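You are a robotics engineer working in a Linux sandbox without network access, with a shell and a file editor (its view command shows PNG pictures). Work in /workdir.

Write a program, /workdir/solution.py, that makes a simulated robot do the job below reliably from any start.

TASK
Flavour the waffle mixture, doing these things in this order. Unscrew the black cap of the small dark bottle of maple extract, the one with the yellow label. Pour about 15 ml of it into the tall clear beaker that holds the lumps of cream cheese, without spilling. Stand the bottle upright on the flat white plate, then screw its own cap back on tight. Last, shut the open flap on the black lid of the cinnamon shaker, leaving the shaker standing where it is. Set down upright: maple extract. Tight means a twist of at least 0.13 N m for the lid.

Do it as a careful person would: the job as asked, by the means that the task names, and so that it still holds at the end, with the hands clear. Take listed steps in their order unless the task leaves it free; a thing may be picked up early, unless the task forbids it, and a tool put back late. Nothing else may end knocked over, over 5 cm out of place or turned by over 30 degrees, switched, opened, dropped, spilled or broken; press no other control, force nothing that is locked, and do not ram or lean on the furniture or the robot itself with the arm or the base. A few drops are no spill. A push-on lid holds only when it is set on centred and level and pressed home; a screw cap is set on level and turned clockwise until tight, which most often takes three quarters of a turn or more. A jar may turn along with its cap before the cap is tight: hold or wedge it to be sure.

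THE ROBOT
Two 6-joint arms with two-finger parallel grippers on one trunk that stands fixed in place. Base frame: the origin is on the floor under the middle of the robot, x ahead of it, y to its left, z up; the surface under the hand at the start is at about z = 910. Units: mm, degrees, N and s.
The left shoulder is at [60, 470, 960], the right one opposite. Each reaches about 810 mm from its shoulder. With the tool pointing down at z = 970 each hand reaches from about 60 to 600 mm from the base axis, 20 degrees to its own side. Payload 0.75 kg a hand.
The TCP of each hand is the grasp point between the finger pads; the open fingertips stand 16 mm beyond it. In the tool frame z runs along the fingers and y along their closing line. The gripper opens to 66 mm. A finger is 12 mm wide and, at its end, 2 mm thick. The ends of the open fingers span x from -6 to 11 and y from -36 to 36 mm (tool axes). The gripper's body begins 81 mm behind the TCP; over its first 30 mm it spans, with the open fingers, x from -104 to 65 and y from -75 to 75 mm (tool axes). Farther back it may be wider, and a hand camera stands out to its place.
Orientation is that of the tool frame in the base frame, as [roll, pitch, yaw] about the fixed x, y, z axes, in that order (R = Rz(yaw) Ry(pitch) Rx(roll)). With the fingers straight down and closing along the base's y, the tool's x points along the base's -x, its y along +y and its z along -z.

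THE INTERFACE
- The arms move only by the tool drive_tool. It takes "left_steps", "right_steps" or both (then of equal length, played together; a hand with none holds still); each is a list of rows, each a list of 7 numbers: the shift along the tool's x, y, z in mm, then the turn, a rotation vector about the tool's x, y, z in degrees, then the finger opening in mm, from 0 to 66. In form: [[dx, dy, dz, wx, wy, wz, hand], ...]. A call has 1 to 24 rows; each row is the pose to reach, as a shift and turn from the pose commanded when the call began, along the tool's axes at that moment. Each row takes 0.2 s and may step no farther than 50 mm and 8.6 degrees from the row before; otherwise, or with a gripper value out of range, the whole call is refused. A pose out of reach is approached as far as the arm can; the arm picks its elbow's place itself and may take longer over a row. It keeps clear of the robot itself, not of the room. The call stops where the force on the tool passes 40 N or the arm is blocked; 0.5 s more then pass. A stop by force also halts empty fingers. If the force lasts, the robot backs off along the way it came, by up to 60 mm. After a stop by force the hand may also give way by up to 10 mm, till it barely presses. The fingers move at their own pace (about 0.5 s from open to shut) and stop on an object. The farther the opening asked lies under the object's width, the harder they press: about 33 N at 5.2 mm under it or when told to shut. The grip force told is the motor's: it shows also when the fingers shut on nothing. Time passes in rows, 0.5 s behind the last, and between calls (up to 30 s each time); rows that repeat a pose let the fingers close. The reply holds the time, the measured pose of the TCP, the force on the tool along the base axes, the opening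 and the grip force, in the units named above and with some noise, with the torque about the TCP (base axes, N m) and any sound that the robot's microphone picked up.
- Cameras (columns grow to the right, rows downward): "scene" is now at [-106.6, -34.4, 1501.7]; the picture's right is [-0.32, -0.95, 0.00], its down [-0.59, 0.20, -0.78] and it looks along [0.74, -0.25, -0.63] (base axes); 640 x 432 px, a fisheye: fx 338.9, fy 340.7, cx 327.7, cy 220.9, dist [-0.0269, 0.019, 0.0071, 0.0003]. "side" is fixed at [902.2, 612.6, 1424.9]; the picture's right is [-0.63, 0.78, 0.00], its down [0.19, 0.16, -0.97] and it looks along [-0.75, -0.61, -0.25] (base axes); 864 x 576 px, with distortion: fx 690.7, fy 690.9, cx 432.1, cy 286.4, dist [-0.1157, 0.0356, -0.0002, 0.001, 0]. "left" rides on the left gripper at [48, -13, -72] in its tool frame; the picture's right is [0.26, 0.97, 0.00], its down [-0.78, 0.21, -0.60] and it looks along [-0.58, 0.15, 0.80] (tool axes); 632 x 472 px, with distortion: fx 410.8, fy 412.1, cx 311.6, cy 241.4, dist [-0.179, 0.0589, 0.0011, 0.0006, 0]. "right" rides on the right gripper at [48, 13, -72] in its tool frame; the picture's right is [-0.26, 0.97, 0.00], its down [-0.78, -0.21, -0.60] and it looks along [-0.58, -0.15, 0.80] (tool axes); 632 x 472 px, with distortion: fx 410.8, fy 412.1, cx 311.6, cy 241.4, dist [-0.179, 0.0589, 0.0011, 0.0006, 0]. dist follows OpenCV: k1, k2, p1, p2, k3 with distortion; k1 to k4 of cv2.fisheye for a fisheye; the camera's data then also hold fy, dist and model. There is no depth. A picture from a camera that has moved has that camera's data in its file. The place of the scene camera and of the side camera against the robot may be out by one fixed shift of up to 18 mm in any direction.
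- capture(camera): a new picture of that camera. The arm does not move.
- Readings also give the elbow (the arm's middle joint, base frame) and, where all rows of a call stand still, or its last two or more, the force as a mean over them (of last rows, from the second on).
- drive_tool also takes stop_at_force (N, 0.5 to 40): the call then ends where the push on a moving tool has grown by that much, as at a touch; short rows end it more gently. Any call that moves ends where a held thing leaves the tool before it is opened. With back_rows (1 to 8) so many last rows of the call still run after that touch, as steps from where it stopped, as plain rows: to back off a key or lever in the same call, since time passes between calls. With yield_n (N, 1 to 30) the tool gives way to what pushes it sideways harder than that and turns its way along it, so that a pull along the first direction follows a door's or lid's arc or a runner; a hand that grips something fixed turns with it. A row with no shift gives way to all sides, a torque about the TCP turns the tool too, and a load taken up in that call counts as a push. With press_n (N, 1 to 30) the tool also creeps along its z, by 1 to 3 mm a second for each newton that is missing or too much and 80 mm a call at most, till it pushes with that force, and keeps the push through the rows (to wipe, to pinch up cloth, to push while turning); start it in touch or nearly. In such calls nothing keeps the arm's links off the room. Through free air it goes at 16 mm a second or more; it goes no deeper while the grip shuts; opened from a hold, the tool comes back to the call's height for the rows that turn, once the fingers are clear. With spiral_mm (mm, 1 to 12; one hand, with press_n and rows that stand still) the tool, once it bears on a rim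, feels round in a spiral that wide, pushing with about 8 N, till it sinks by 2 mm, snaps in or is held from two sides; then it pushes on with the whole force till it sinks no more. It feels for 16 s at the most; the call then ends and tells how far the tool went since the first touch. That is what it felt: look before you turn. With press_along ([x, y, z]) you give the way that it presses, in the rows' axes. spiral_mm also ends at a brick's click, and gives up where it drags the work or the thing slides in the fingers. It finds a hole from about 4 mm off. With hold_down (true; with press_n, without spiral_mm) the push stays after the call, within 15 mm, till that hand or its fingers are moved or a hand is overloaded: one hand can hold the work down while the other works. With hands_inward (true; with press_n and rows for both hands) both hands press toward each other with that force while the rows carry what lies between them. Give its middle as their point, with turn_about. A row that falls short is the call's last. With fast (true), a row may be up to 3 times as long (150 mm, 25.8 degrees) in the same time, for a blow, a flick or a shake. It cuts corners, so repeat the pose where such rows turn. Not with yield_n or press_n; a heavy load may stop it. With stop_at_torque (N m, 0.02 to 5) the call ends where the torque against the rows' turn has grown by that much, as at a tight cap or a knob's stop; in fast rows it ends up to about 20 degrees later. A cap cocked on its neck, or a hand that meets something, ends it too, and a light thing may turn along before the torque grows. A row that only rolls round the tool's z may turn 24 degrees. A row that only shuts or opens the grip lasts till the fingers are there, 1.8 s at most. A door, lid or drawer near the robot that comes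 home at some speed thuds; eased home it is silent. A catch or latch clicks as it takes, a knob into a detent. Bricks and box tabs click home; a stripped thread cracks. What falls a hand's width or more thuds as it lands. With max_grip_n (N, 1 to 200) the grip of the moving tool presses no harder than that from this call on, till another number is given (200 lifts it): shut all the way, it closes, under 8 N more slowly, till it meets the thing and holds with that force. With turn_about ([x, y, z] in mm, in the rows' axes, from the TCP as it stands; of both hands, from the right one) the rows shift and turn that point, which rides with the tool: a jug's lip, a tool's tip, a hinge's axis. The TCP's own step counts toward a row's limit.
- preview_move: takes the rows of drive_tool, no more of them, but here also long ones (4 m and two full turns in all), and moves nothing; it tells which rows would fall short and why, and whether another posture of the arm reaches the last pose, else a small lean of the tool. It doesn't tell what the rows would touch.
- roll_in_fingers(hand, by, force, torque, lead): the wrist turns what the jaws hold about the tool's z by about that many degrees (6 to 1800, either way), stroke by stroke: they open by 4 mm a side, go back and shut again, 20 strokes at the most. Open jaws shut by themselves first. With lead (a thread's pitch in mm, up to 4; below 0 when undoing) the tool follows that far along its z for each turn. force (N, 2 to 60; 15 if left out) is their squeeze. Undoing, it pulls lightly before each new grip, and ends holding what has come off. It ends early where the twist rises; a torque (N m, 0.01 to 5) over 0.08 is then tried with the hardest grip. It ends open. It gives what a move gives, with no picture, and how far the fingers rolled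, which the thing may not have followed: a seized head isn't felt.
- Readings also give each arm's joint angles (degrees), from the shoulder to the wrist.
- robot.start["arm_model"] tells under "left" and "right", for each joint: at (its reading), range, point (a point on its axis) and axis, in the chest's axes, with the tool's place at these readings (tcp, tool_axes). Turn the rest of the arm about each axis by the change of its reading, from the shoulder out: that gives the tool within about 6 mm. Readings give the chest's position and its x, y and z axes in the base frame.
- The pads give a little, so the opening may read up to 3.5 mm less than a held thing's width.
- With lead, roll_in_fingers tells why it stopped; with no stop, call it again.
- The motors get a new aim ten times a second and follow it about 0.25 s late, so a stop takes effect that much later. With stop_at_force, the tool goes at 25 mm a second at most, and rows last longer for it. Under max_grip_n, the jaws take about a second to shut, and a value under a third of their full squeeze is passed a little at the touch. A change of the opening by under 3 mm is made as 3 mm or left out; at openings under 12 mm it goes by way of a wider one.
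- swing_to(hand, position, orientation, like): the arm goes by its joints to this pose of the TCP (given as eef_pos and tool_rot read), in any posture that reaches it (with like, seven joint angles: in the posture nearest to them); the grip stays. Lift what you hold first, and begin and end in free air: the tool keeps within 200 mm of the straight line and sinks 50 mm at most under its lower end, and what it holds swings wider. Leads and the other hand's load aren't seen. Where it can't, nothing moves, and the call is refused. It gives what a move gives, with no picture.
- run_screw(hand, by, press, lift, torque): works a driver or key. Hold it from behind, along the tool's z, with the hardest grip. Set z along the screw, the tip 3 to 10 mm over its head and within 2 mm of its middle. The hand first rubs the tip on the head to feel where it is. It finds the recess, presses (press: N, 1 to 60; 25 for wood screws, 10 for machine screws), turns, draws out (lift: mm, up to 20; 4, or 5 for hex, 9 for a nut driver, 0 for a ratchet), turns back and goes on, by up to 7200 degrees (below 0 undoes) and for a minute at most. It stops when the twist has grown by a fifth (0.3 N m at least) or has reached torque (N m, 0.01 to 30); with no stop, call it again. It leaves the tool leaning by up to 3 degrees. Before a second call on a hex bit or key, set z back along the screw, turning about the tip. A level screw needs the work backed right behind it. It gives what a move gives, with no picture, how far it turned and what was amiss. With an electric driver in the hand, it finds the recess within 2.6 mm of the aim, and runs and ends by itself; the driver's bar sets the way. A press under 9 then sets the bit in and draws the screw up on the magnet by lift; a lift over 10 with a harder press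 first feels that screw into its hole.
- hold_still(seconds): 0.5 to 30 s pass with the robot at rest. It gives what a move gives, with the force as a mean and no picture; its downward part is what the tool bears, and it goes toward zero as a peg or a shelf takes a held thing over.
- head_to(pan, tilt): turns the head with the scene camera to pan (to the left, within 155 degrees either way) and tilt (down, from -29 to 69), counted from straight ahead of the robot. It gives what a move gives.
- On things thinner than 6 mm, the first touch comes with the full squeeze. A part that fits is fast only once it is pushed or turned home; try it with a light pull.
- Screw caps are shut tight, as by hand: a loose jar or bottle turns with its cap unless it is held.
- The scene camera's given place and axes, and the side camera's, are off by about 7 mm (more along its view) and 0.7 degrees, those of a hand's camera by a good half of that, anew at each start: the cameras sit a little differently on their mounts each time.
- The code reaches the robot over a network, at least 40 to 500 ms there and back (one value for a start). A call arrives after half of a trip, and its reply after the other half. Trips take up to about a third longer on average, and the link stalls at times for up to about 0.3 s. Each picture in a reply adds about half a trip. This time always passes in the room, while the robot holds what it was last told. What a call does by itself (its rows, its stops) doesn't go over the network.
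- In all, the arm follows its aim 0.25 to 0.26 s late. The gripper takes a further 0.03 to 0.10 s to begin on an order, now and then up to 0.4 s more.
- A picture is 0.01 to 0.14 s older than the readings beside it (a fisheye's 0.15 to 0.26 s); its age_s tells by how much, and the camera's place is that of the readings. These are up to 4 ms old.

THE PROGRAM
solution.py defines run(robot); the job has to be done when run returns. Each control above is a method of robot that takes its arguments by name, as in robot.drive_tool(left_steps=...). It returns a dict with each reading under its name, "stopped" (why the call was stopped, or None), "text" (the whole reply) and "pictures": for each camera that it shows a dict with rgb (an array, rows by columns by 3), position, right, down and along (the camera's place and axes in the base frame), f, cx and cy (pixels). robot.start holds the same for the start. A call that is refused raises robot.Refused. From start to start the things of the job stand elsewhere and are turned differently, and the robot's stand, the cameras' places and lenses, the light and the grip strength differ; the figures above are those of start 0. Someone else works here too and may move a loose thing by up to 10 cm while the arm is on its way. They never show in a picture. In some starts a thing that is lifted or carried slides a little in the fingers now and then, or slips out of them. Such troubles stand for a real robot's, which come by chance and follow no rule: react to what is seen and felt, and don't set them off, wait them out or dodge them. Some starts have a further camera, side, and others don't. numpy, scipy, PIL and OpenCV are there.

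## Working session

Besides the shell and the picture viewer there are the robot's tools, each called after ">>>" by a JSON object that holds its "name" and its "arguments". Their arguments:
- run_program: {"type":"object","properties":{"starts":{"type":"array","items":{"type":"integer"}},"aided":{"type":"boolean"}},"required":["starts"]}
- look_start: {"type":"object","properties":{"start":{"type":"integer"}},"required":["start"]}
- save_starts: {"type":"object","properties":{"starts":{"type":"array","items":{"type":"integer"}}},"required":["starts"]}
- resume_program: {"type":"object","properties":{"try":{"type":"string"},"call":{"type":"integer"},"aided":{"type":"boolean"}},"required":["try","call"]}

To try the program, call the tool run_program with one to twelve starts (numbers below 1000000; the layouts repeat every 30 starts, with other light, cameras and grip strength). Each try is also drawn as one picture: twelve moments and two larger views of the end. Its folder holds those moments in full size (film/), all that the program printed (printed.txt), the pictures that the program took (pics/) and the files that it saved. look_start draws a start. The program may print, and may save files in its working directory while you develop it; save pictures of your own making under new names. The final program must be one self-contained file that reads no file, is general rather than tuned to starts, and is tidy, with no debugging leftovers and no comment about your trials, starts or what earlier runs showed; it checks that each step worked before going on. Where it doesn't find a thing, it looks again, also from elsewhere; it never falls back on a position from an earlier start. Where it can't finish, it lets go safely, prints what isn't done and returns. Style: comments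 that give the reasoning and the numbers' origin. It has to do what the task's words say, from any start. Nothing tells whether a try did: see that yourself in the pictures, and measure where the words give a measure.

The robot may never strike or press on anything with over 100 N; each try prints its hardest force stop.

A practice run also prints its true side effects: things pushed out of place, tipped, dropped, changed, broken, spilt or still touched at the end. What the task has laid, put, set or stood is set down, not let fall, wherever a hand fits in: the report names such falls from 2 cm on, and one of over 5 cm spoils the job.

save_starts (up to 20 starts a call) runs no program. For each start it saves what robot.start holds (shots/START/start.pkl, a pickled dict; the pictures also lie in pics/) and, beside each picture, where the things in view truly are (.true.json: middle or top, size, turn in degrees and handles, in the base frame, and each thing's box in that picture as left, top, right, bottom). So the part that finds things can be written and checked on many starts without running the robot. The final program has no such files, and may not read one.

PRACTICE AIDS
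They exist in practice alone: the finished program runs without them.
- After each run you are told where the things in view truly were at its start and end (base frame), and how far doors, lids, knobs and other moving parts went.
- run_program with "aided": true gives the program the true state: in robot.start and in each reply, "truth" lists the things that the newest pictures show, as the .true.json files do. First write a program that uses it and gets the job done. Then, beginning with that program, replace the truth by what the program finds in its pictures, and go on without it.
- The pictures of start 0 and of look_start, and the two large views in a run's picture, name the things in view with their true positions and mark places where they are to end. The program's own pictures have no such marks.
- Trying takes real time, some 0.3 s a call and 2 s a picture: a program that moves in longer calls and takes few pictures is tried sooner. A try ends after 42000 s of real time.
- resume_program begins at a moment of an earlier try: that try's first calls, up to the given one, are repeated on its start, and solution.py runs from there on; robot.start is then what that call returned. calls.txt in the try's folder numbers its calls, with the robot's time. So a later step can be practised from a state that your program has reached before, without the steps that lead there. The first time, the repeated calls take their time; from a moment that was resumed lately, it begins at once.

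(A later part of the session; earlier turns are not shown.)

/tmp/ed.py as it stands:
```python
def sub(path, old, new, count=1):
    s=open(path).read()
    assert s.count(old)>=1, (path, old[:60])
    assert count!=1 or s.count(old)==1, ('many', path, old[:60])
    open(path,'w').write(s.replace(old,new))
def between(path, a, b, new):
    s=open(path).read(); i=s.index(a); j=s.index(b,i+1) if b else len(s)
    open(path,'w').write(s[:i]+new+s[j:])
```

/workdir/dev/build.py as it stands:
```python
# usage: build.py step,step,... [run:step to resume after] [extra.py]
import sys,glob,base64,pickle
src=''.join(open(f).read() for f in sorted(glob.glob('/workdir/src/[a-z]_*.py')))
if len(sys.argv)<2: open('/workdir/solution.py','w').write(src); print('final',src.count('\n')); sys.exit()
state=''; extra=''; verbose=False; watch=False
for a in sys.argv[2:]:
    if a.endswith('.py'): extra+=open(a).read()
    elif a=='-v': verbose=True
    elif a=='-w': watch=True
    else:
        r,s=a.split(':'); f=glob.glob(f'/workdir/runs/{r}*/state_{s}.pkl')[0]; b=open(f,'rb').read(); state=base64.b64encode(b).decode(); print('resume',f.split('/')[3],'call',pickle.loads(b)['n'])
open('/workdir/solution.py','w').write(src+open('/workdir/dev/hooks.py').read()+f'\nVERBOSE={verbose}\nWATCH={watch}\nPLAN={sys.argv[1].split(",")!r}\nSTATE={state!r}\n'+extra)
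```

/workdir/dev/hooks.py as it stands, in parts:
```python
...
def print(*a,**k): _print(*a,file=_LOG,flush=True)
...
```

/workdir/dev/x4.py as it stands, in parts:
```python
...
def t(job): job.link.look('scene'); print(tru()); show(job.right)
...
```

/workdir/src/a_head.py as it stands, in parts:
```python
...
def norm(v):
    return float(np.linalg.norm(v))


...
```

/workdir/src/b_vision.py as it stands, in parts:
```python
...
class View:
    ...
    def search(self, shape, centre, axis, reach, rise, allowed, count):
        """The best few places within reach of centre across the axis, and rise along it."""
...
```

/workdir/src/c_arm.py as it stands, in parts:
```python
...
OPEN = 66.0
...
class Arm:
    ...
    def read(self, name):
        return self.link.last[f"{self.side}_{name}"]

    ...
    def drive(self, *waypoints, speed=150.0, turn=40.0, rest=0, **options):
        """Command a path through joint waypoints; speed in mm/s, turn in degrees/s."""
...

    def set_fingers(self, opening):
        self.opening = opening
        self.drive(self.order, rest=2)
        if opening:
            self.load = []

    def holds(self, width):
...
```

```bash
cd /workdir; n=$(grep -n "FOLLOW 2" runs/094_start53/log.txt | cut -d: -f1); sed -n "$n,+42p" runs/094_start53/log.txt | grep -v "^      P" | cut -c1-190; python3 - <<'E'
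import glob,re,numpy as np
out=[]
for f in sorted(glob.glob('/workdir/runs/*/log.txt')):
    prev=None;last=None
    for l in open(f):
        if 'fingers 66' in l and 'right' in l: last=l
        m=re.match(r'== stroke (\S+) (\w+) maple +\[(.*?)\]',l)
        if m:
            p=np.array(eval(m[3]))
            if prev is not None:
                d=np.linalg.norm((p-prev)[:2]); out.append(d)
                if d>8: print(f.split('/')[3],m[1],(p-prev)[:2],'dir %.0f'%np.degrees(np.arctan2(*(p-prev)[1::-1])),re.search(r'q \[(.*?)\]',last)[1])
            prev=p
print(len(out),np.percentile(out,[50,75,90,95,100]))
E
```

```text
FOLLOW 2 CAPPED calls 1 [ 342.7 -402.5  916.4] maple  [330.0, -383.0, 962.0] y-100.0 t0 | lid [330.0, -383.0, 1005.0] y-140.0 t0 | rel -40
   find (223, 'right') CAPPED 0.49 [ 339.7 -402.1  917.3] d [-2.9  0.4  0.8] lean [ 0.1 -0.1]
   find (228, 'right') CAPPED 0.44 [ 341.3 -403.2  920.3] d [ 0.8 -0.4  3.1] lean [-0.4  0.2]
   find (233, 'right') CAPPED 0.47 [ 338.9 -402.3  920.7] d [-0.2 -0.1  0.3] lean [-0.1  0. ]
   centred CAPPED calls 11 moved [-5.9 -1.4  9.5] miss [ 0.5 -1.3 -0.5] lean [ 0.2 -0.4] sc 0.47
   fingers 0 234 right [ 338.  -403.3 1017.6] q [  13.4  -13.3  112.6    0.2   80.4 -165. ] lead [ 0.   0.2  0.3  0.  -0.1 -0.1] gap 21.6 F [-5.2, -0.5, 0.6] T -0.03
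   bear 235 12 F [-0.6, -0.6, 10.2] T 0.06 [ 338.  -403.2 1017.4] q6 -165 lean [0.2 0.2] 
   bear 236 12 F [3.1, 0.8, 12.4] T 0.11 [ 337.8 -403.3 1017.1] q6 -131 lean [0.1 0. ] 
   bear 237 12 F [4.7, 1.2, 17.1] T 0.13 [ 338.1 -403.4 1016.9] q6 -131 lean [0.2 0.1] 
   bear 238 12 F [2.7, -0.6, 11.4] T 0.07 [ 337.9 -403.5 1016.6] q6 -96 lean [0.2 0.1] 
   bear 239 12 F [3.2, 1.8, 15.1] T 0.15 [ 337.8 -403.6 1016.5] q6 -96 lean [0.1 0.1] 
   bear 240 12 F [0.2, -0.6, 12.0] T 0.07 [ 337.8 -403.5 1016.2] q6 -61 lean [0.1 0.2] 
   bear 241 12 F [0.2, 0.4, 11.3] T 0.07 [ 337.6 -403.4 1015.9] q6 -26 lean [0.1 0.1] 
   bear 242 12 F [1.4, 1.6, 13.1] T 0.03 [ 337.5 -403.4 1015.3] q6 10 lean [-0.   0.1] 
   bear 243 12 F [-1.2, -0.2, 9.9] T 0.05 [ 337.4 -403.2 1014.9] q6 45 lean [-0.1  0.2] 
   bear 244 12 F [3.9, 2.4, 13.3] T 0.11 [ 337.4 -402.9 1014.7] q6 79 lean [-0.2  0.1] 
   bear 245 12 F [5.2, 2.9, 17.1] T 0.12 [ 337.5 -402.9 1014.6] q6 79 lean [-0.1  0.1] 
   bear 246 12 F [0.0, 0.6, 10.8] T 0.12 [ 338.1 -404.  1014.5] q6 114 lean [-0.  -0.2] 
   bear 247 12 F [1.5, -0.8, 14.7] T 0.17 [ 337.8 -404.3 1014.2] q6 149 lean [-0.  -0.3] 
   bear 248 12 F [-1.6, -0.1, 10.1] T 0.13 [ 337.4 -404.1 1014.1] q6 164 lean [-0.1 -0.2] 
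   fingers 66 250 right [ 337.3 -403.9 1014.3] q [ 13.5 -13.  113.   -0.1  80.3 164.6] lead [-0.1 -0.  -0.1  0.3  0.1 -0.3] gap 65.8 F [-5.9, -2.8, -4.5] T 0.01
== stroke 12.0 False maple  [339.0, -403.0, 962.0] y-171.0 t0 | lid [339.0, -403.0, 1002.0] y-109.0 t0 | rel 62 side p [334.0, -384.0, 920.0] y163.0 t0 | rel 62
SHOVED [24.5 13.5  0. ]
   find (253, 'right') CAPPED 0.09 [ 354.2 -414.5  928.2] d [ -8.9 -25.9   7.6] lean [1.7 2.4]
   find (257, 'right') CAPPED 0.06 [ 358.1 -411.3  921.5] d [ -4.9 -22.7   0.9] lean [ 1.6 -3.2]
   find (259, 'right') CAPPED 0.38 [ 349.2 -426.3  915.8] d [-13.9 -37.7  -4.9] lean [-1.   0.4]
   find (261, 'right') CAPPED 0.44 [ 346.8 -423.6  917.6] d [-2.4  2.7 -3.1] lean [0.2 0.1]
FOLLOW 3 CAPPED calls 10 [ 346.8 -423.6  920.7] maple  [339.0, -403.0, 962.0] y-171.0 t0 | lid [339.0, -403.0, 1002.0] y-109.0 t0 | rel 62
   find (264, 'right') CAPPED 0.52 [ 346.5 -423.2  917.5] d [-0.3  0.3 -3.2] lean [0.1 0. ]
075_start57 27.0 [10.  9.] dir 42  39.3  -3.9 100.3  -0.2  80.7  -2.1
075_start59 27.0 [ 17. -19.] dir -48  26.5  -1.7 100.5  -0.1  81.2  -5.5
075_start84 18.0 [-16.  18.] dir 132  25.1  38.4  40.7  -0.1 101.5 -16.6
094_start31 27.0 [8. 2.] dir 14 10.8  5.6 88.  -0.3 83.7 -3.7
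094_start53 27.0 [ 6. -9.] dir -56   9.2 -11.7 111.8   0.2  80.1  -4.1
094_start57 27.0 [9. 6.] dir 34  38.6  -4.2 100.6  -0.2  81.1  -4.3
50 [ 2.23606798  4.47213595  8.50325551 12.26698745 25.49509757]
```

```bash
cd /workdir; cat > solution.py <<'E'
MODE='a'
def run(robot):
    def show(tag,r):
        c=robot.capture(camera='right')
        T={t['name']:t for t in c['truth']}
        b=T.get('maple extract bottle',{})
        print(tag,r['right_eef_pos'],r['right_finger_gap'],r['right_force'],b.get('centre'),b.get('tilt'),b.get('foot_top_z'))
    show('start',robot.start)
    for g in (26,30,36,46,56,66):
        show(g,robot.drive_tool(right_steps=[[0,0,0,0,0,0,g]]*2))
E
```

```text
(no output)
```

>>> {"name": "resume_program", "arguments": {"try": "090_start188", "call": 364, "aided": true}}

```text
start 188: the program ran to its end; ended at 567 s after 13 calls; force stops 1, the hardest at 40 N; side effects: none; picture: runs/095_start188/film.png
truly, at the start (base frame, mm): maple extract bottle middle [364.0, 30.0, 955.0], turned -102.0 degrees; mixing beaker middle [450.0, 46.0, 1005.0], turned -90.0 degrees; side plate middle [342.0, -172.0, 920.0], turned 19.0 degrees; cinnamon shaker flap middle [379.0, 180.0, 1055.0], turned to 88.0 degrees (shut 0.0, open 110.0); tongs middle [514.0, -431.0, 925.0], turned -90.0 degrees; cinnamon shaker cap middle [380.0, 180.0, 1029.0], turned -90.0 degrees; cereal bowl middle [564.0, 377.0, 962.0], turned -90.0 degrees; cinnamon shaker middle [380.0, 180.0, 972.0], turned -90.0 degrees; stick blender middle [575.0, -341.0, 940.0], turned -90.0 degrees; blender button middle [575.0, -232.0, 969.0], slid to -0.0 (shut 0.0, open 3.0); paper towel middle [640.0, -638.0, 911.0], its own corners [[503.0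, -568.0, 911.0], [508.0, -718.0, 911.0], [777.0, -708.0, 911.0], [772.0, -558.0, 911.0]], 100% lying open
truly, at the end (base frame, mm): maple extract bottle middle [353.0, -181.0, 962.0], turned -105.0 degrees; mixing beaker middle [450.0, 46.0, 1005.0], turned -90.0 degrees; side plate middle [342.0, -172.0, 920.0], turned 19.0 degrees; cinnamon shaker flap middle [379.0, 180.0, 1055.0], turned to 88.0 degrees (shut 0.0, open 110.0); lid middle [353.0, -181.0, 1002.0], turned -41.0 degrees; blender button middle [575.0, -232.0, 969.0], slid to -0.0 (shut 0.0, open 3.0); cream cheese slice middle [436.0, 46.0, 971.0]; sweetener bottle cap middle [518.0, -15.0, 917.0], turned -90.0 degrees; stick blender middle [575.0, -341.0, 940.0], turned -90.0 degrees; cream cheese lump middle [450.0, 50.0, 939.0]; left gadget drawer middle [447.0, -293.0, 758.0], slid to 0.0 (shut 0.0, open 360.0); tongs middle [514.0, -431.0, 925.0], turned -90.0 degrees; cinnamon shaker cap middle [380.0, 180.0, 1029.0], turned -90.0 degrees; cereal bowl middle [564.0, 377.0, 962.0], turned -90.0 degrees; blender cord middle [695.0, -213.0, 931.0]; cinnamon shaker middle [380.0, 180.0, 972.0], turned -90.0 degrees
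truly, parts that move: cinnamon shaker flap turns from 0 (shut) to 110 (open) degrees: 88 at the start, 88 to 88 on the way, 88 at the end; blender button slides from 0 (shut) to 3 (open) mm: -0 at the start, -0 to -0 on the way, -0 at the end; left gadget drawer slides from 0 (shut) to 360 (open) mm: 0 at the start, 0 to 0 on the way, 0 at the end
start [336.9, -172.7, 1019.9] 21.4 [-8.6, -6.9, -2.9] [345.0, -174.0, 965.0] 1 [919.0, 1011.0]
26 [337.3, -173.0, 1020.4] 26.5 [-6.7, -5.6, -4.8] [349.0, -179.0, 963.0] 5 [915.0, 1010.0]
30 [338.3, -173.0, 1021.7] 30.4 [-9.0, -6.9, -6.3] [351.0, -180.0, 962.0] 3 [916.0, 1009.0]
36 [338.5, -172.9, 1022.0] 35.7 [-3.4, -2.2, -1.3] [352.0, -181.0, 962.0] 1 [916.0, 1008.0]
46 [338.6, -172.7, 1022.1] 45.6 [-3.9, -2.0, -1.6] [353.0, -181.0, 962.0] 0 [916.0, 1007.0]
56 [338.6, -172.6, 1022.2] 55.6 [-4.1, -3.3, -1.7] [353.0, -181.0, 962.0] 0 [916.0, 1007.0]
66 [339.3, -172.6, 1022.1] 65.5 [2.0, 1.8, 3.7] [353.0, -181.0, 962.0] 0 [916.0, 1007.0]
```

```bash
cd /workdir; sed -i 's/for g in (26,30,36,46,56,66):/for g in (28,66):/; s/\]\]\*2))/]]*3))/' solution.py; tail -3 solution.py
```

```text
    show('start',robot.start)
    for g in (28,66):
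        show(g,robot.drive_tool(right_steps=[[0,0,0,0,0,0,g]]*3))
```

>>> {"name": "resume_program", "arguments": {"try": "090_start188", "call": 364, "aided": true}}

```text
start 188: the program ran to its end; ended at 559 s after 5 calls; force stops 1, the hardest at 40 N; side effects: none; picture: runs/096_start188/film.png
truly, at the start (base frame, mm): maple extract bottle middle [364.0, 30.0, 955.0], turned -102.0 degrees; mixing beaker middle [450.0, 46.0, 1005.0], turned -90.0 degrees; side plate middle [342.0, -172.0, 920.0], turned 19.0 degrees; cinnamon shaker flap middle [379.0, 180.0, 1055.0], turned to 88.0 degrees (shut 0.0, open 110.0); tongs middle [514.0, -431.0, 925.0], turned -90.0 degrees; cinnamon shaker cap middle [380.0, 180.0, 1029.0], turned -90.0 degrees; cereal bowl middle [564.0, 377.0, 962.0], turned -90.0 degrees; cinnamon shaker middle [380.0, 180.0, 972.0], turned -90.0 degrees; stick blender middle [575.0, -341.0, 940.0], turned -90.0 degrees; blender button middle [575.0, -232.0, 969.0], slid to -0.0 (shut 0.0, open 3.0); paper towel middle [640.0, -638.0, 911.0], its own corners [[503.0, -568.0, 911.0], [508.0, -718.0, 911.0], [777.0, -708.0, 911.0], [772.0, -558.0, 911.0]], 100% lying open
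truly, at the end (base frame, mm): maple extract bottle middle [353.0, -181.0, 962.0], turned -105.0 degrees; mixing beaker middle [450.0, 46.0, 1005.0], turned -90.0 degrees; side plate middle [342.0, -172.0, 920.0], turned 19.0 degrees; cinnamon shaker flap middle [379.0, 180.0, 1055.0], turned to 88.0 degrees (shut 0.0, open 110.0); lid middle [353.0, -181.0, 1002.0], turned -41.0 degrees; blender button middle [575.0, -232.0, 969.0], slid to -0.0 (shut 0.0, open 3.0); cream cheese slice middle [436.0, 46.0, 971.0]; sweetener bottle cap middle [518.0, -15.0, 917.0], turned -90.0 degrees; stick blender middle [575.0, -341.0, 940.0], turned -90.0 degrees; cream cheese lump middle [450.0, 50.0, 939.0]; left gadget drawer middle [447.0, -293.0, 758.0], slid to 0.0 (shut 0.0, open 360.0); tongs middle [514.0, -431.0, 925.0], turned -90.0 degrees; cinnamon shaker cap middle [380.0, 180.0, 1029.0], turned -90.0 degrees; cereal bowl middle [564.0, 377.0, 962.0], turned -90.0 degrees; blender cord middle [695.0, -213.0, 931.0]; cinnamon shaker middle [380.0, 180.0, 972.0], turned -90.0 degrees
truly, parts that move: cinnamon shaker flap turns from 0 (shut) to 110 (open) degrees: 88 at the start, 88 to 88 on the way, 88 at the end; blender button slides from 0 (shut) to 3 (open) mm: -0 at the start, -0 to -0 on the way, -0 at the end; left gadget drawer slides from 0 (shut) to 360 (open) mm: 0 at the start, 0 to 0 on the way, 0 at the end
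start [336.9, -172.7, 1019.9] 21.4 [-8.6, -6.9, -2.9] [345.0, -174.0, 965.0] 1 [919.0, 1011.0]
28 [337.3, -173.0, 1020.4] 27.5 [-6.7, -5.6, -4.8] [349.0, -179.0, 963.0] 5 [916.0, 1010.0]
66 [338.3, -173.0, 1021.7] 65.5 [-8.9, -6.8, -6.2] [353.0, -181.0, 962.0] 0 [916.0, 1007.0]
```

```bash
cd /workdir; python3 - <<'E'
exec(open('/tmp/ed.py').read())
sub('src/c_arm.py','''    def set_fingers(self, opening):
        self.opening = opening
''','''    def set_fingers(self, opening):
        if opening == OPEN and not self.opening:  # opened at one go, a finger can take a light thing along
            self.opening = min(self.gap + 7, OPEN)
            self.drive(self.order, rest=2)
        self.opening = opening
''')
E
python3 dev/build.py; awk 'length>120{print FILENAME": "FNR}' solution.py; python3 -c "import ast;ast.parse(open('/workdir/solution.py').read())"; mkdir -p src_bak_2100; cp src/*.py src_bak_2100/
```

```text
final 1871
```

>>> {"name": "run_program", "arguments": {"starts": [192,193,194,195,196,197,198,199,200,201,202,203], "aided": false}}

```text
start 192: the program ran to its end; ended at 607 s after 374 calls; force stops 2, the hardest at 40 N; side effects: none; picture: runs/097_start192/film.png
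truly, at the start (base frame, mm): maple extract bottle middle [498.0, -167.0, 955.0], turned -158.0 degrees; mixing beaker middle [479.0, -65.0, 1005.0], turned 83.0 degrees; side plate middle [410.0, -331.0, 920.0], turned -4.0 degrees; cinnamon shaker flap middle [429.0, 130.0, 1055.0], turned to 88.0 degrees (shut 0.0, open 110.0); tongs middle [564.0, -481.0, 925.0], turned -90.0 degrees; cinnamon shaker cap middle [430.0, 130.0, 1029.0], turned -90.0 degrees; lid middle [498.0, -167.0, 995.0], turned -158.0 degrees; cereal bowl middle [614.0, 327.0, 962.0], turned -90.0 degrees; cinnamon shaker middle [430.0, 130.0, 972.0], turned -90.0 degrees; stick blender middle [625.0, -391.0, 940.0], turned -90.0 degrees; blender button middle [625.0, -282.0, 969.0], slid to -0.0 (shut 0.0, open 3.0)
truly, at the end (base frame, mm): maple extract bottle middle [405.0, -321.0, 962.0], turned -56.0 degrees; mixing beaker middle [479.0, -65.0, 1005.0], turned 83.0 degrees; side plate middle [410.0, -331.0, 920.0], turned -5.0 degrees; cinnamon shaker flap middle [416.0, 130.0, 1041.0], turned to -0.0 degrees (shut 0.0, open 110.0); lid middle [405.0, -321.0, 1002.0], turned 5.0 degrees; tongs middle [564.0, -481.0, 925.0], turned -90.0 degrees; cinnamon shaker cap middle [430.0, 130.0, 1029.0], turned -90.0 degrees; cereal bowl middle [614.0, 327.0, 962.0], turned -90.0 degrees; cinnamon shaker middle [430.0, 130.0, 972.0], turned -90.0 degrees; stick blender middle [625.0, -391.0, 940.0], turned -90.0 degrees; blender button middle [625.0, -282.0, 969.0], slid to -0.0 (shut 0.0, open 3.0)
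truly, parts that move: cinnamon shaker flap turns from 0 (shut) to 110 (open) degrees: 88 at the start, -0 to 88 on the way, -0 at the end; blender button slides from 0 (shut) to 3 (open) mm: -0 at the start, -0 to -0 on the way, -0 at the end; left gadget drawer slides from 0 (shut) to 360 (open) mm: 0 at the start, 0 to 0 on the way, 0 at the end; right gadget drawer slides from 0 (shut) to 360 (open) mm: 0 at the start, 0 to 0 on the way, 0 at the end; cutlery drawer slides from 0 (shut) to 360 (open) mm: 0 at the start, 0 to 0 on the way, 0 at the end

start 193: the program ran to its end; ended at 420 s after 340 calls; force stops 1, the hardest at 40 N; side effects: none; picture: runs/097_start193/film.png
truly, at the start (base frame, mm): maple extract bottle middle [299.0, -184.0, 955.0], turned 91.0 degrees; mixing beaker middle [370.0, -47.0, 1005.0], turned -70.0 degrees; side plate middle [347.0, -331.0, 920.0], turned 28.0 degrees; cinnamon shaker flap middle [379.0, 130.0, 1055.0], turned to 88.0 degrees (shut 0.0, open 110.0); tongs middle [514.0, -481.0, 925.0], turned -90.0 degrees; lid middle [299.0, -184.0, 995.0], turned 91.0 degrees; cereal bowl middle [564.0, 327.0, 962.0], turned -90.0 degrees; cinnamon shaker cap middle [380.0, 130.0, 1029.0], turned -90.0 degrees; stick blender middle [575.0, -391.0, 940.0], turned -90.0 degrees; blender button middle [575.0, -282.0, 969.0], slid to -0.0 (shut 0.0, open 3.0); cinnamon shaker middle [380.0, 130.0, 972.0], turned -90.0 degrees; left gadget drawer middle [447.0, -343.0, 758.0], slid to 0.0 (shut 0.0, open 360.0)
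truly, at the end (base frame, mm): maple extract bottle middle [348.0, -329.0, 962.0], turned -78.0 degrees; mixing beaker middle [370.0, -47.0, 1005.0], turned -70.0 degrees; side plate middle [347.0, -331.0, 920.0], turned 27.0 degrees; cinnamon shaker flap middle [366.0, 130.0, 1041.0], turned to -0.0 degrees (shut 0.0, open 110.0); lid middle [348.0, -329.0, 1002.0], turned -24.0 degrees; tongs middle [514.0, -481.0, 925.0], turned -90.0 degrees; cereal bowl middle [564.0, 327.0, 962.0], turned -90.0 degrees; cinnamon shaker cap middle [380.0, 130.0, 1029.0], turned -90.0 degrees; stick blender middle [575.0, -391.0, 940.0], turned -90.0 degrees; blender button middle [575.0, -282.0, 969.0], slid to -0.0 (shut 0.0, open 3.0); cinnamon shaker middle [380.0, 130.0, 972.0], turned -90.0 degrees; left gadget drawer middle [447.0, -343.0, 758.0], slid to 0.0 (shut 0.0, open 360.0)
truly, parts that move: cinnamon shaker flap turns from 0 (shut) to 110 (open) degrees: 88 at the start, -0 to 88 on the way, -0 at the end; blender button slides from 0 (shut) to 3 (open) mm: -0 at the start, -0 to -0 on the way, -0 at the end; left gadget drawer slides from 0 (shut) to 360 (open) mm: 0 at the start, 0 to 0 on the way, 0 at the end; cutlery drawer slides from 0 (shut) to 360 (open) mm: 0 at the start, 0 to 0 on the way, 0 at the end; right gadget drawer slides from 0 (shut) to 360 (open) mm: 0 at the start, 0 to 0 on the way, 0 at the end

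start 194: the program ran to its end; ended at 473 s after 324 calls; force stops 2, the hardest at 40 N; side effects: none; picture: runs/097_start194/film.png
truly, at the start (base frame, mm): maple extract bottle middle [419.0, -144.0, 955.0], turned -23.0 degrees; mixing beaker middle [382.0, 33.0, 1005.0], turned -138.0 degrees; side plate middle [400.0, -334.0, 920.0], turned -30.0 degrees; cinnamon shaker flap middle [429.0, 180.0, 1055.0], turned to 88.0 degrees (shut 0.0, open 110.0); cinnamon shaker cap middle [430.0, 180.0, 1029.0], turned -90.0 degrees; tongs middle [564.0, -431.0, 925.0], turned -90.0 degrees; cinnamon shaker middle [430.0, 180.0, 972.0], turned -90.0 degrees; lid middle [419.0, -144.0, 995.0], turned -23.0 degrees; cereal bowl middle [614.0, 377.0, 962.0], turned -90.0 degrees; stick blender middle [625.0, -341.0, 940.0], turned -90.0 degrees; blender button middle [625.0, -232.0, 969.0], slid to -0.0 (shut 0.0, open 3.0)
truly, at the end (base frame, mm): maple extract bottle middle [402.0, -323.0, 962.0], turned 119.0 degrees; mixing beaker middle [382.0, 33.0, 1005.0], turned -138.0 degrees; side plate middle [400.0, -334.0, 920.0], turned -30.0 degrees; cinnamon shaker flap middle [416.0, 180.0, 1041.0], turned to -0.0 degrees (shut 0.0, open 110.0); lid middle [402.0, -323.0, 1002.0], turned -176.0 degrees; cinnamon shaker cap middle [430.0, 180.0, 1029.0], turned -90.0 degrees; tongs middle [564.0, -431.0, 925.0], turned -90.0 degrees; cinnamon shaker middle [430.0, 180.0, 972.0], turned -90.0 degrees; cereal bowl middle [614.0, 377.0, 962.0], turned -90.0 degrees; stick blender middle [625.0, -341.0, 940.0], turned -90.0 degrees; blender button middle [625.0, -232.0, 969.0], slid to -0.0 (shut 0.0, open 3.0)
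truly, parts that move: cinnamon shaker flap turns from 0 (shut) to 110 (open) degrees: 88 at the start, -0 to 88 on the way, -0 at the end; blender button slides from 0 (shut) to 3 (open) mm: -0 at the start, -0 to -0 on the way, -0 at the end; left gadget drawer slides from 0 (shut) to 360 (open) mm: 0 at the start, 0 to 0 on the way, 0 at the end; right gadget drawer slides from 0 (shut) to 360 (open) mm: 0 at the start, 0 to 0 on the way, 0 at the end; cutlery drawer slides from 0 (shut) to 360 (open) mm: 0 at the start, 0 to 0 on the way, 0 at the end

start 195: the program ran to its end; ended at 417 s after 335 calls; force stops 1, the hardest at 40 N; side effects: none; picture: runs/097_start195/film.png
truly, at the start (base frame, mm): maple extract bottle middle [540.0, -167.0, 955.0], turned 131.0 degrees; mixing beaker middle [403.0, -79.0, 1005.0], turned 164.0 degrees; side plate middle [460.0, -373.0, 920.0], turned -148.0 degrees; cinnamon shaker flap middle [479.0, 80.0, 1055.0], turned to 88.0 degrees (shut 0.0, open 110.0); tongs middle [614.0, -531.0, 925.0], turned -90.0 degrees; lid middle [540.0, -167.0, 995.0], turned 131.0 degrees; blender button middle [675.0, -332.0, 969.0], slid to -0.0 (shut 0.0, open 3.0); cinnamon shaker cap middle [480.0, 80.0, 1029.0], turned -90.0 degrees; stick blender middle [675.0, -441.0, 940.0], turned -90.0 degrees
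truly, at the end (base frame, mm): maple extract bottle middle [462.0, -369.0, 962.0], turned -139.0 degrees; mixing beaker middle [403.0, -79.0, 1005.0], turned 164.0 degrees; side plate middle [460.0, -373.0, 920.0], turned -148.0 degrees; cinnamon shaker flap middle [466.0, 80.0, 1041.0], turned to -0.0 degrees (shut 0.0, open 110.0); lid middle [462.0, -369.0, 1002.0], turned -73.0 degrees; tongs middle [614.0, -531.0, 925.0], turned -90.0 degrees; cinnamon shaker cap middle [480.0, 80.0, 1029.0], turned -90.0 degrees; blender button middle [675.0, -332.0, 969.0], slid to -0.0 (shut 0.0, open 3.0)
truly, parts that move: cinnamon shaker flap turns from 0 (shut) to 110 (open) degrees: 88 at the start, -0 to 88 on the way, -0 at the end; blender button slides from 0 (shut) to 3 (open) mm: -0 at the start, -0 to -0 on the way, -0 at the end; left gadget drawer slides from 0 (shut) to 360 (open) mm: 0 at the start, 0 to 0 on the way, 0 at the end; right gadget drawer slides from 0 (shut) to 360 (open) mm: 0 at the start, 0 to 0 on the way, 0 at the end; cutlery drawer slides from 0 (shut) to 360 (open) mm: 0 at the start, 0 to 0 on the way, 0 at the end

start 196: the program ran to its end; ended at 638 s after 395 calls; force stops 11, the hardest at 40 N; side effects: none; picture: runs/097_start196/film.png
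truly, at the start (base frame, mm): maple extract bottle middle [457.0, -51.0, 955.0], turned -75.0 degrees; mixing beaker middle [410.0, 200.0, 1005.0], turned 118.0 degrees; side plate middle [402.0, -225.0, 920.0], turned 35.0 degrees; cinnamon shaker flap middle [429.0, 330.0, 1055.0], turned to 88.0 degrees (shut 0.0, open 110.0); cinnamon shaker cap middle [430.0, 330.0, 1029.0], turned -90.0 degrees; cinnamon shaker middle [430.0, 330.0, 972.0], turned -90.0 degrees; cream cheese slice middle [423.0, 207.0, 971.0]; cream cheese lump middle [412.0, 197.0, 939.0]; cereal bowl middle [614.0, 527.0, 962.0], turned -90.0 degrees; blender beater disc middle [625.0, -367.0, 940.0], turned to -0.0 degrees (shut 0.0, open 360.0); tongs middle [564.0, -281.0, 925.0], turned -90.0 degrees
truly, at the end (base frame, mm): maple extract bottle middle [397.0, -228.0, 962.0], turned -44.0 degrees; mixing beaker middle [410.0, 200.0, 1005.0], turned 118.0 degrees; side plate middle [402.0, -225.0, 920.0], turned 34.0 degrees; cinnamon shaker flap middle [416.0, 330.0, 1041.0], turned to -0.0 degrees (shut 0.0, open 110.0); cinnamon shaker cap middle [431.0, 330.0, 1029.0], turned -90.0 degrees; cinnamon shaker middle [431.0, 330.0, 972.0], turned -90.0 degrees; lid middle [397.0, -228.0, 1002.0], turned 15.0 degrees; cream cheese slice middle [423.0, 207.0, 971.0]; cream cheese lump middle [412.0, 197.0, 939.0]; cereal bowl middle [614.0, 527.0, 962.0], turned -90.0 degrees; blender beater disc middle [625.0, -367.0, 940.0], turned to -0.0 degrees (shut 0.0, open 360.0); tongs middle [564.0, -281.0, 925.0], turned -90.0 degrees
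truly, parts that move: cinnamon shaker flap turns from 0 (shut) to 110 (open) degrees: 88 at the start, -0 to 90.1 on the way, -0 at the end; blender beater disc turns from 0 (shut) to 360 (open) degrees: -0 at the start, -0 to -0 on the way, -0 at the end; blender button slides from 0 (shut) to 3 (open) mm: -0 at the start, -0 to -0 on the way, -0 at the end; left gadget drawer slides from 0 (shut) to 360 (open) mm: 0 at the start, 0 to 0 on the way, 0 at the end; right gadget drawer slides from 0 (shut) to 360 (open) mm: 0 at the start, 0 to 0 on the way, 0 at the end; cutlery drawer slides from 0 (shut) to 360 (open) mm: 0 at the start, 0 to 0 on the way, 0 at the end

start 197: the program ran to its end; ended at 487 s after 403 calls; force stops 1, the hardest at 40 N; side effects: none; picture: runs/097_start197/film.png
truly, at the start (base frame, mm): maple extract bottle middle [313.0, -133.0, 955.0], turned 116.0 degrees; mixing beaker middle [428.0, -2.0, 1005.0], turned -163.0 degrees; side plate middle [434.0, -389.0, 920.0], turned -98.0 degrees; cinnamon shaker flap middle [429.0, 130.0, 1055.0], turned to 88.0 degrees (shut 0.0, open 110.0); tongs middle [564.0, -481.0, 925.0], turned -90.0 degrees; lid middle [313.0, -133.0, 995.0], turned 116.0 degrees; cinnamon shaker cap middle [430.0, 130.0, 1029.0], turned -90.0 degrees; cereal bowl middle [614.0, 327.0, 962.0], turned -90.0 degrees; blender beater disc middle [625.0, -567.0, 940.0], turned to -0.0 degrees (shut 0.0, open 360.0); cinnamon shaker middle [430.0, 130.0, 972.0], turned -90.0 degrees; stick blender middle [625.0, -391.0, 940.0], turned -90.0 degrees; blender button middle [625.0, -282.0, 969.0], slid to -0.0 (shut 0.0, open 3.0)
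truly, at the end (base frame, mm): maple extract bottle middle [433.0, -395.0, 962.0], turned -154.0 degrees; mixing beaker middle [428.0, -2.0, 1005.0], turned -163.0 degrees; side plate middle [434.0, -389.0, 920.0], turned -98.0 degrees; cinnamon shaker flap middle [416.0, 130.0, 1041.0], turned to -0.0 degrees (shut 0.0, open 110.0); lid middle [433.0, -395.0, 1002.0], turned -86.0 degrees; tongs middle [564.0, -481.0, 925.0], turned -90.0 degrees; cinnamon shaker cap middle [430.0, 130.0, 1029.0], turned -90.0 degrees; cereal bowl middle [614.0, 327.0, 962.0], turned -90.0 degrees; blender beater disc middle [625.0, -567.0, 940.0], turned to -0.0 degrees (shut 0.0, open 360.0); cinnamon shaker middle [430.0, 130.0, 972.0], turned -90.0 degrees; stick blender middle [625.0, -391.0, 940.0], turned -90.0 degrees; blender button middle [625.0, -282.0, 969.0], slid to -0.0 (shut 0.0, open 3.0)
truly, parts that move: cinnamon shaker flap turns from 0 (shut) to 110 (open) degrees: 88 at the start, -0 to 88 on the way, -0 at the end; blender beater disc turns from 0 (shut) to 360 (open) degrees: -0 at the start, -0 to -0 on the way, -0 at the end; blender button slides from 0 (shut) to 3 (open) mm: -0 at the start, -0 to -0 on the way, -0 at the end; left gadget drawer slides from 0 (shut) to 360 (open) mm: 0 at the start, 0 to 0 on the way, 0 at the end; cutlery drawer slides from 0 (shut) to 360 (open) mm: 0 at the start, 0 to 0 on the way, 0 at the end; right gadget drawer slides from 0 (shut) to 360 (open) mm: 0 at the start, 0 to 0 on the way, 0 at the end

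start 198: the program ran to its end; ended at 409 s after 338 calls; force stops 1, the hardest at 40 N; side effects: none; picture: runs/097_start198/film.png
truly, at the start (base frame, mm): maple extract bottle middle [278.0, -71.0, 955.0], turned 92.0 degrees; mixing beaker middle [416.0, 4.0, 1005.0], turned -69.0 degrees; side plate middle [379.0, -323.0, 920.0], turned -84.0 degrees; cinnamon shaker flap middle [379.0, 180.0, 1055.0], turned to 88.0 degrees (shut 0.0, open 110.0); tongs middle [514.0, -431.0, 925.0], turned -90.0 degrees; cinnamon shaker cap middle [380.0, 180.0, 1029.0], turned -90.0 degrees; cereal bowl middle [564.0, 377.0, 962.0], turned -90.0 degrees; blender beater disc middle [575.0, -517.0, 940.0], turned to -0.0 degrees (shut 0.0, open 360.0); cinnamon shaker middle [380.0, 180.0, 972.0], turned -90.0 degrees; stick blender middle [575.0, -341.0, 940.0], turned -90.0 degrees; blender button middle [575.0, -232.0, 969.0], slid to -0.0 (shut 0.0, open 3.0); lid middle [278.0, -71.0, 995.0], turned 92.0 degrees
truly, at the end (base frame, mm): maple extract bottle middle [381.0, -324.0, 962.0], turned -43.0 degrees; mixing beaker middle [416.0, 4.0, 1005.0], turned -69.0 degrees; side plate middle [379.0, -323.0, 920.0], turned -84.0 degrees; cinnamon shaker flap middle [366.0, 180.0, 1041.0], turned to -0.0 degrees (shut 0.0, open 110.0); lid middle [381.0, -324.0, 1002.0], turned 25.0 degrees; tongs middle [514.0, -431.0, 925.0], turned -90.0 degrees; cinnamon shaker cap middle [380.0, 180.0, 1029.0], turned -90.0 degrees; cereal bowl middle [564.0, 377.0, 962.0], turned -90.0 degrees; blender beater disc middle [575.0, -517.0, 940.0], turned to -0.0 degrees (shut 0.0, open 360.0); cinnamon shaker middle [380.0, 180.0, 972.0], turned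 -90.0 degrees; stick blender middle [575.0, -341.0, 940.0], turned -90.0 degrees; blender button middle [575.0, -232.0, 969.0], slid to -0.0 (shut 0.0, open 3.0)
truly, parts that move: cinnamon shaker flap turns from 0 (shut) to 110 (open) degrees: 88 at the start, -0 to 88 on the way, -0 at the end; blender beater disc turns from 0 (shut) to 360 (open) degrees: -0 at the start, -0 to -0 on the way, -0 at the end; blender button slides from 0 (shut) to 3 (open) mm: -0 at the start, -0 to -0 on the way, -0 at the end; cutlery drawer slides from 0 (shut) to 360 (open) mm: 0 at the start, 0 to 0 on the way, 0 at the end; left gadget drawer slides from 0 (shut) to 360 (open) mm: 0 at the start, 0 to 0 on the way, 0 at the end; right gadget drawer slides from 0 (shut) to 360 (open) mm: 0 at the start, 0 to 0 on the way, 0 at the end

start 199: the program ran to its end; ended at 451 s after 370 calls; force stops 0; side effects: none; picture: runs/097_start199/film.png
truly, at the start (base frame, mm): maple extract bottle middle [420.0, 98.0, 955.0], turned -37.0 degrees; mixing beaker middle [544.0, 172.0, 1005.0], turned 51.0 degrees; side plate middle [485.0, -251.0, 920.0], turned -15.0 degrees; cinnamon shaker flap middle [529.0, 330.0, 1055.0], turned to 88.0 degrees (shut 0.0, open 110.0); cinnamon shaker cap middle [530.0, 330.0, 1029.0], turned -90.0 degrees; cinnamon shaker middle [530.0, 330.0, 972.0], turned -90.0 degrees; lid middle [420.0, 98.0, 995.0], turned -37.0 degrees; cream cheese slice middle [555.0, 163.0, 971.0]; cream cheese lump middle [542.0, 169.0, 939.0]
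truly, at the end (base frame, mm): maple extract bottle middle [479.0, -242.0, 962.0], turned 102.0 degrees; mixing beaker middle [544.0, 172.0, 1005.0], turned 51.0 degrees; side plate middle [485.0, -251.0, 920.0], turned -15.0 degrees; cinnamon shaker flap middle [516.0, 330.0, 1041.0], turned to -0.0 degrees (shut 0.0, open 110.0); cinnamon shaker cap middle [530.0, 330.0, 1029.0], turned -90.0 degrees; cinnamon shaker middle [530.0, 330.0, 972.0], turned -90.0 degrees; lid middle [479.0, -242.0, 1002.0], turned 162.0 degrees; cream cheese slice middle [555.0, 163.0, 971.0]; cream cheese lump middle [542.0, 169.0, 939.0]
truly, parts that move: cinnamon shaker flap turns from 0 (shut) to 110 (open) degrees: 88 at the start, -0 to 88 on the way, -0 at the end; blender button slides from 0 (shut) to 3 (open) mm: -0 at the start, -0 to -0 on the way, -0 at the end; left gadget drawer slides from 0 (shut) to 360 (open) mm: 0 at the start, 0 to 0 on the way, 0 at the end; cutlery drawer slides from 0 (shut) to 360 (open) mm: 0 at the start, 0 to 0 on the way, 0 at the end; right gadget drawer slides from 0 (shut) to 360 (open) mm: 0 at the start, 0 to 0 on the way, 0 at the end; blender beater disc turns from 0 (shut) to 360 (open) degrees: -0 at the start, -0 to -0 on the way, -0 at the end

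start 200: the program ran to its end; ended at 485 s after 363 calls; force stops 1, the hardest at 40 N; side effects: none; picture: runs/097_start200/film.png
truly, at the start (base frame, mm): maple extract bottle middle [415.0, -137.0, 955.0], turned 50.0 degrees; mixing beaker middle [383.0, 33.0, 1005.0], turned 106.0 degrees; side plate middle [354.0, -367.0, 920.0], turned -158.0 degrees; cinnamon shaker flap middle [379.0, 180.0, 1055.0], turned to 88.0 degrees (shut 0.0, open 110.0); tongs middle [514.0, -431.0, 925.0], turned -90.0 degrees; cinnamon shaker cap middle [380.0, 180.0, 1029.0], turned -90.0 degrees; cereal bowl middle [564.0, 377.0, 962.0], turned -90.0 degrees; cinnamon shaker middle [380.0, 180.0, 972.0], turned -90.0 degrees; lid middle [415.0, -137.0, 995.0], turned 50.0 degrees; stick blender middle [575.0, -341.0, 940.0], turned -90.0 degrees; blender button middle [575.0, -232.0, 969.0], slid to -0.0 (shut 0.0, open 3.0)
truly, at the end (base frame, mm): maple extract bottle middle [361.0, -362.0, 962.0], turned -175.0 degrees; mixing beaker middle [383.0, 33.0, 1005.0], turned 106.0 degrees; side plate middle [354.0, -367.0, 920.0], turned -158.0 degrees; cinnamon shaker flap middle [366.0, 180.0, 1041.0], turned to -0.0 degrees (shut 0.0, open 110.0); lid middle [361.0, -362.0, 1002.0], turned -110.0 degrees; cinnamon shaker cap middle [380.0, 180.0, 1029.0], turned -90.0 degrees; tongs middle [514.0, -431.0, 925.0], turned -90.0 degrees; cereal bowl middle [564.0, 377.0, 962.0], turned -90.0 degrees; cinnamon shaker middle [380.0, 180.0, 972.0], turned -90.0 degrees; stick blender middle [575.0, -341.0, 940.0], turned -90.0 degrees; blender button middle [575.0, -232.0, 969.0], slid to -0.0 (shut 0.0, open 3.0)
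truly, parts that move: cinnamon shaker flap turns from 0 (shut) to 110 (open) degrees: 88 at the start, -0 to 88 on the way, -0 at the end; blender button slides from 0 (shut) to 3 (open) mm: -0 at the start, -0 to -0 on the way, -0 at the end; left gadget drawer slides from 0 (shut) to 360 (open) mm: 0 at the start, 0 to 0 on the way, 0 at the end; cutlery drawer slides from 0 (shut) to 360 (open) mm: 0 at the start, 0 to 0 on the way, 0 at the end; right gadget drawer slides from 0 (shut) to 360 (open) mm: 0 at the start, 0 to 0 on the way, 0 at the end

start 201: the program ran to its end; ended at 494 s after 344 calls; force stops 2, the hardest at 40 N; side effects: none; picture: runs/097_start201/film.png
truly, at the start (base frame, mm): maple extract bottle middle [415.0, -130.0, 955.0], turned -16.0 degrees; mixing beaker middle [433.0, 71.0, 1005.0], turned 98.0 degrees; side plate middle [402.0, -390.0, 920.0], turned -146.0 degrees; cinnamon shaker flap middle [429.0, 180.0, 1055.0], turned to 88.0 degrees (shut 0.0, open 110.0); cinnamon shaker cap middle [430.0, 180.0, 1029.0], turned -90.0 degrees; tongs middle [564.0, -431.0, 925.0], turned -90.0 degrees; cinnamon shaker middle [430.0, 180.0, 972.0], turned -90.0 degrees; cereal bowl middle [614.0, 377.0, 962.0], turned -90.0 degrees; lid middle [415.0, -130.0, 995.0], turned -16.0 degrees; stick blender middle [625.0, -341.0, 940.0], turned -90.0 degrees; blender button middle [625.0, -232.0, 969.0], slid to -0.0 (shut 0.0, open 3.0)
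truly, at the end (base frame, mm): maple extract bottle middle [402.0, -385.0, 962.0], turned 82.0 degrees; mixing beaker middle [433.0, 71.0, 1005.0], turned 98.0 degrees; side plate middle [402.0, -390.0, 920.0], turned -146.0 degrees; cinnamon shaker flap middle [416.0, 180.0, 1041.0], turned to -0.0 degrees (shut 0.0, open 110.0); lid middle [402.0, -385.0, 1002.0], turned 149.0 degrees; cinnamon shaker cap middle [430.0, 180.0, 1029.0], turned -90.0 degrees; tongs middle [564.0, -431.0, 925.0], turned -90.0 degrees; cinnamon shaker middle [430.0, 180.0, 972.0], turned -90.0 degrees; cereal bowl middle [614.0, 377.0, 962.0], turned -90.0 degrees; stick blender middle [625.0, -341.0, 940.0], turned -90.0 degrees; blender button middle [625.0, -232.0, 969.0], slid to -0.0 (shut 0.0, open 3.0)
truly, parts that move: cinnamon shaker flap turns from 0 (shut) to 110 (open) degrees: 88 at the start, -0 to 88 on the way, -0 at the end; blender button slides from 0 (shut) to 3 (open) mm: -0 at the start, -0 to -0 on the way, -0 at the end; left gadget drawer slides from 0 (shut) to 360 (open) mm: 0 at the start, 0 to 0 on the way, 0 at the end; right gadget drawer slides from 0 (shut) to 360 (open) mm: 0 at the start, 0 to 0 on the way, 0 at the end; cutlery drawer slides from 0 (shut) to 360 (open) mm: 0 at the start, 0 to 0 on the way, 0 at the end

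start 202: the program ran to its end; ended at 608 s after 527 calls; force stops 1, the hardest at 40 N; side effects: none; picture: runs/097_start202/film.png
truly, at the start (base frame, mm): maple extract bottle middle [346.0, -81.0, 955.0], turned -95.0 degrees; mixing beaker middle [339.0, 51.0, 1005.0], turned -153.0 degrees; side plate middle [335.0, -372.0, 920.0], turned -49.0 degrees; cinnamon shaker flap middle [379.0, 180.0, 1055.0], turned to 88.0 degrees (shut 0.0, open 110.0); tongs middle [514.0, -431.0, 925.0], turned -90.0 degrees; cinnamon shaker cap middle [380.0, 180.0, 1029.0], turned -90.0 degrees; cereal bowl middle [564.0, 377.0, 962.0], turned -90.0 degrees; cinnamon shaker middle [380.0, 180.0, 972.0], turned -90.0 degrees; stick blender middle [575.0, -341.0, 940.0], turned -90.0 degrees; lid middle [346.0, -81.0, 995.0], turned -95.0 degrees; cream cheese slice middle [332.0, 64.0, 971.0]
truly, at the end (base frame, mm): maple extract bottle middle [352.0, -386.0, 962.0], turned 51.0 degrees; mixing beaker middle [339.0, 51.0, 1005.0], turned -153.0 degrees; side plate middle [335.0, -372.0, 920.0], turned -49.0 degrees; cinnamon shaker flap middle [366.0, 180.0, 1041.0], turned to -0.0 degrees (shut 0.0, open 110.0); lid middle [352.0, -386.0, 1002.0], turned 134.0 degrees; tongs middle [514.0, -431.0, 925.0], turned -90.0 degrees; cinnamon shaker cap middle [380.0, 180.0, 1029.0], turned -90.0 degrees; cereal bowl middle [564.0, 377.0, 962.0], turned -90.0 degrees; cinnamon shaker middle [380.0, 180.0, 972.0], turned -90.0 degrees; stick blender middle [575.0, -341.0, 940.0], turned -90.0 degrees; blender button middle [575.0, -232.0, 969.0], slid to -0.0 (shut 0.0, open 3.0); paper towel middle [640.0, -638.0, 911.0], its own corners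 [[503.0, -568.0, 911.0], [508.0, -718.0, 911.0], [777.0, -708.0, 911.0], [772.0, -558.0, 911.0]], 100% lying open
truly, parts that move: cinnamon shaker flap turns from 0 (shut) to 110 (open) degrees: 88 at the start, -0 to 88 on the way, -0 at the end; left gadget drawer slides from 0 (shut) to 360 (open) mm: 0 at the start, 0 to 0 on the way, 0 at the end; blender button slides from 0 (shut) to 3 (open) mm: -0 at the start, -0 to -0 on the way, -0 at the end; cutlery drawer slides from 0 (shut) to 360 (open) mm: 0 at the start, 0 to 0 on the way, 0 at the end; right gadget drawer slides from 0 (shut) to 360 (open) mm: 0 at the start, 0 to 0 on the way, 0 at the end; cane syrup bottle flip lid turns from 0 (shut) to 150 (open) degrees: -0 at the start, -0 to -0 on the way, -0 at the end

start 203: the program ran to its end; ended at 584 s after 384 calls; force stops 1, the hardest at 40 N; side effects: none; picture: runs/097_start203/film.png
truly, at the start (base frame, mm): maple extract bottle middle [395.0, -147.0, 955.0], turned 108.0 degrees; mixing beaker middle [382.0, 47.0, 1005.0], turned -60.0 degrees; side plate middle [334.0, -384.0, 920.0], turned 163.0 degrees; cinnamon shaker flap middle [379.0, 180.0, 1055.0], turned to 88.0 degrees (shut 0.0, open 110.0); tongs middle [514.0, -431.0, 925.0], turned -90.0 degrees; cinnamon shaker cap middle [380.0, 180.0, 1029.0], turned -90.0 degrees; cereal bowl middle [564.0, 377.0, 962.0], turned -90.0 degrees; cinnamon shaker middle [380.0, 180.0, 972.0], turned -90.0 degrees; lid middle [395.0, -147.0, 995.0], turned 108.0 degrees; stick blender middle [575.0, -341.0, 940.0], turned -90.0 degrees; blender button middle [575.0, -232.0, 969.0], slid to -0.0 (shut 0.0, open 3.0)
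truly, at the end (base frame, mm): maple extract bottle middle [341.0, -381.0, 962.0], turned -111.0 degrees; mixing beaker middle [382.0, 47.0, 1005.0], turned -60.0 degrees; side plate middle [334.0, -384.0, 920.0], turned 163.0 degrees; cinnamon shaker flap middle [366.0, 180.0, 1041.0], turned to -0.0 degrees (shut 0.0, open 110.0); lid middle [341.0, -381.0, 1002.0], turned -53.0 degrees; cinnamon shaker cap middle [380.0, 180.0, 1029.0], turned -90.0 degrees; tongs middle [514.0, -431.0, 925.0], turned -90.0 degrees; cereal bowl middle [564.0, 377.0, 962.0], turned -90.0 degrees; cinnamon shaker middle [380.0, 180.0, 972.0], turned -90.0 degrees; stick blender middle [575.0, -341.0, 940.0], turned -90.0 degrees; blender button middle [575.0, -232.0, 969.0], slid to -0.0 (shut 0.0, open 3.0)
truly, parts that move: cinnamon shaker flap turns from 0 (shut) to 110 (open) degrees: 88 at the start, -0 to 88 on the way, -0 at the end; blender button slides from 0 (shut) to 3 (open) mm: -0 at the start, -0 to -0 on the way, -0 at the end; left gadget drawer slides from 0 (shut) to 360 (open) mm: 0 at the start, 0 to 0 on the way, 0 at the end; cutlery drawer slides from 0 (shut) to 360 (open) mm: 0 at the start, 0 to 0 on the way, 0 at the end; right gadget drawer slides from 0 (shut) to 360 (open) mm: 0 at the start, 0 to 0 on the way, 0 at the end
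```

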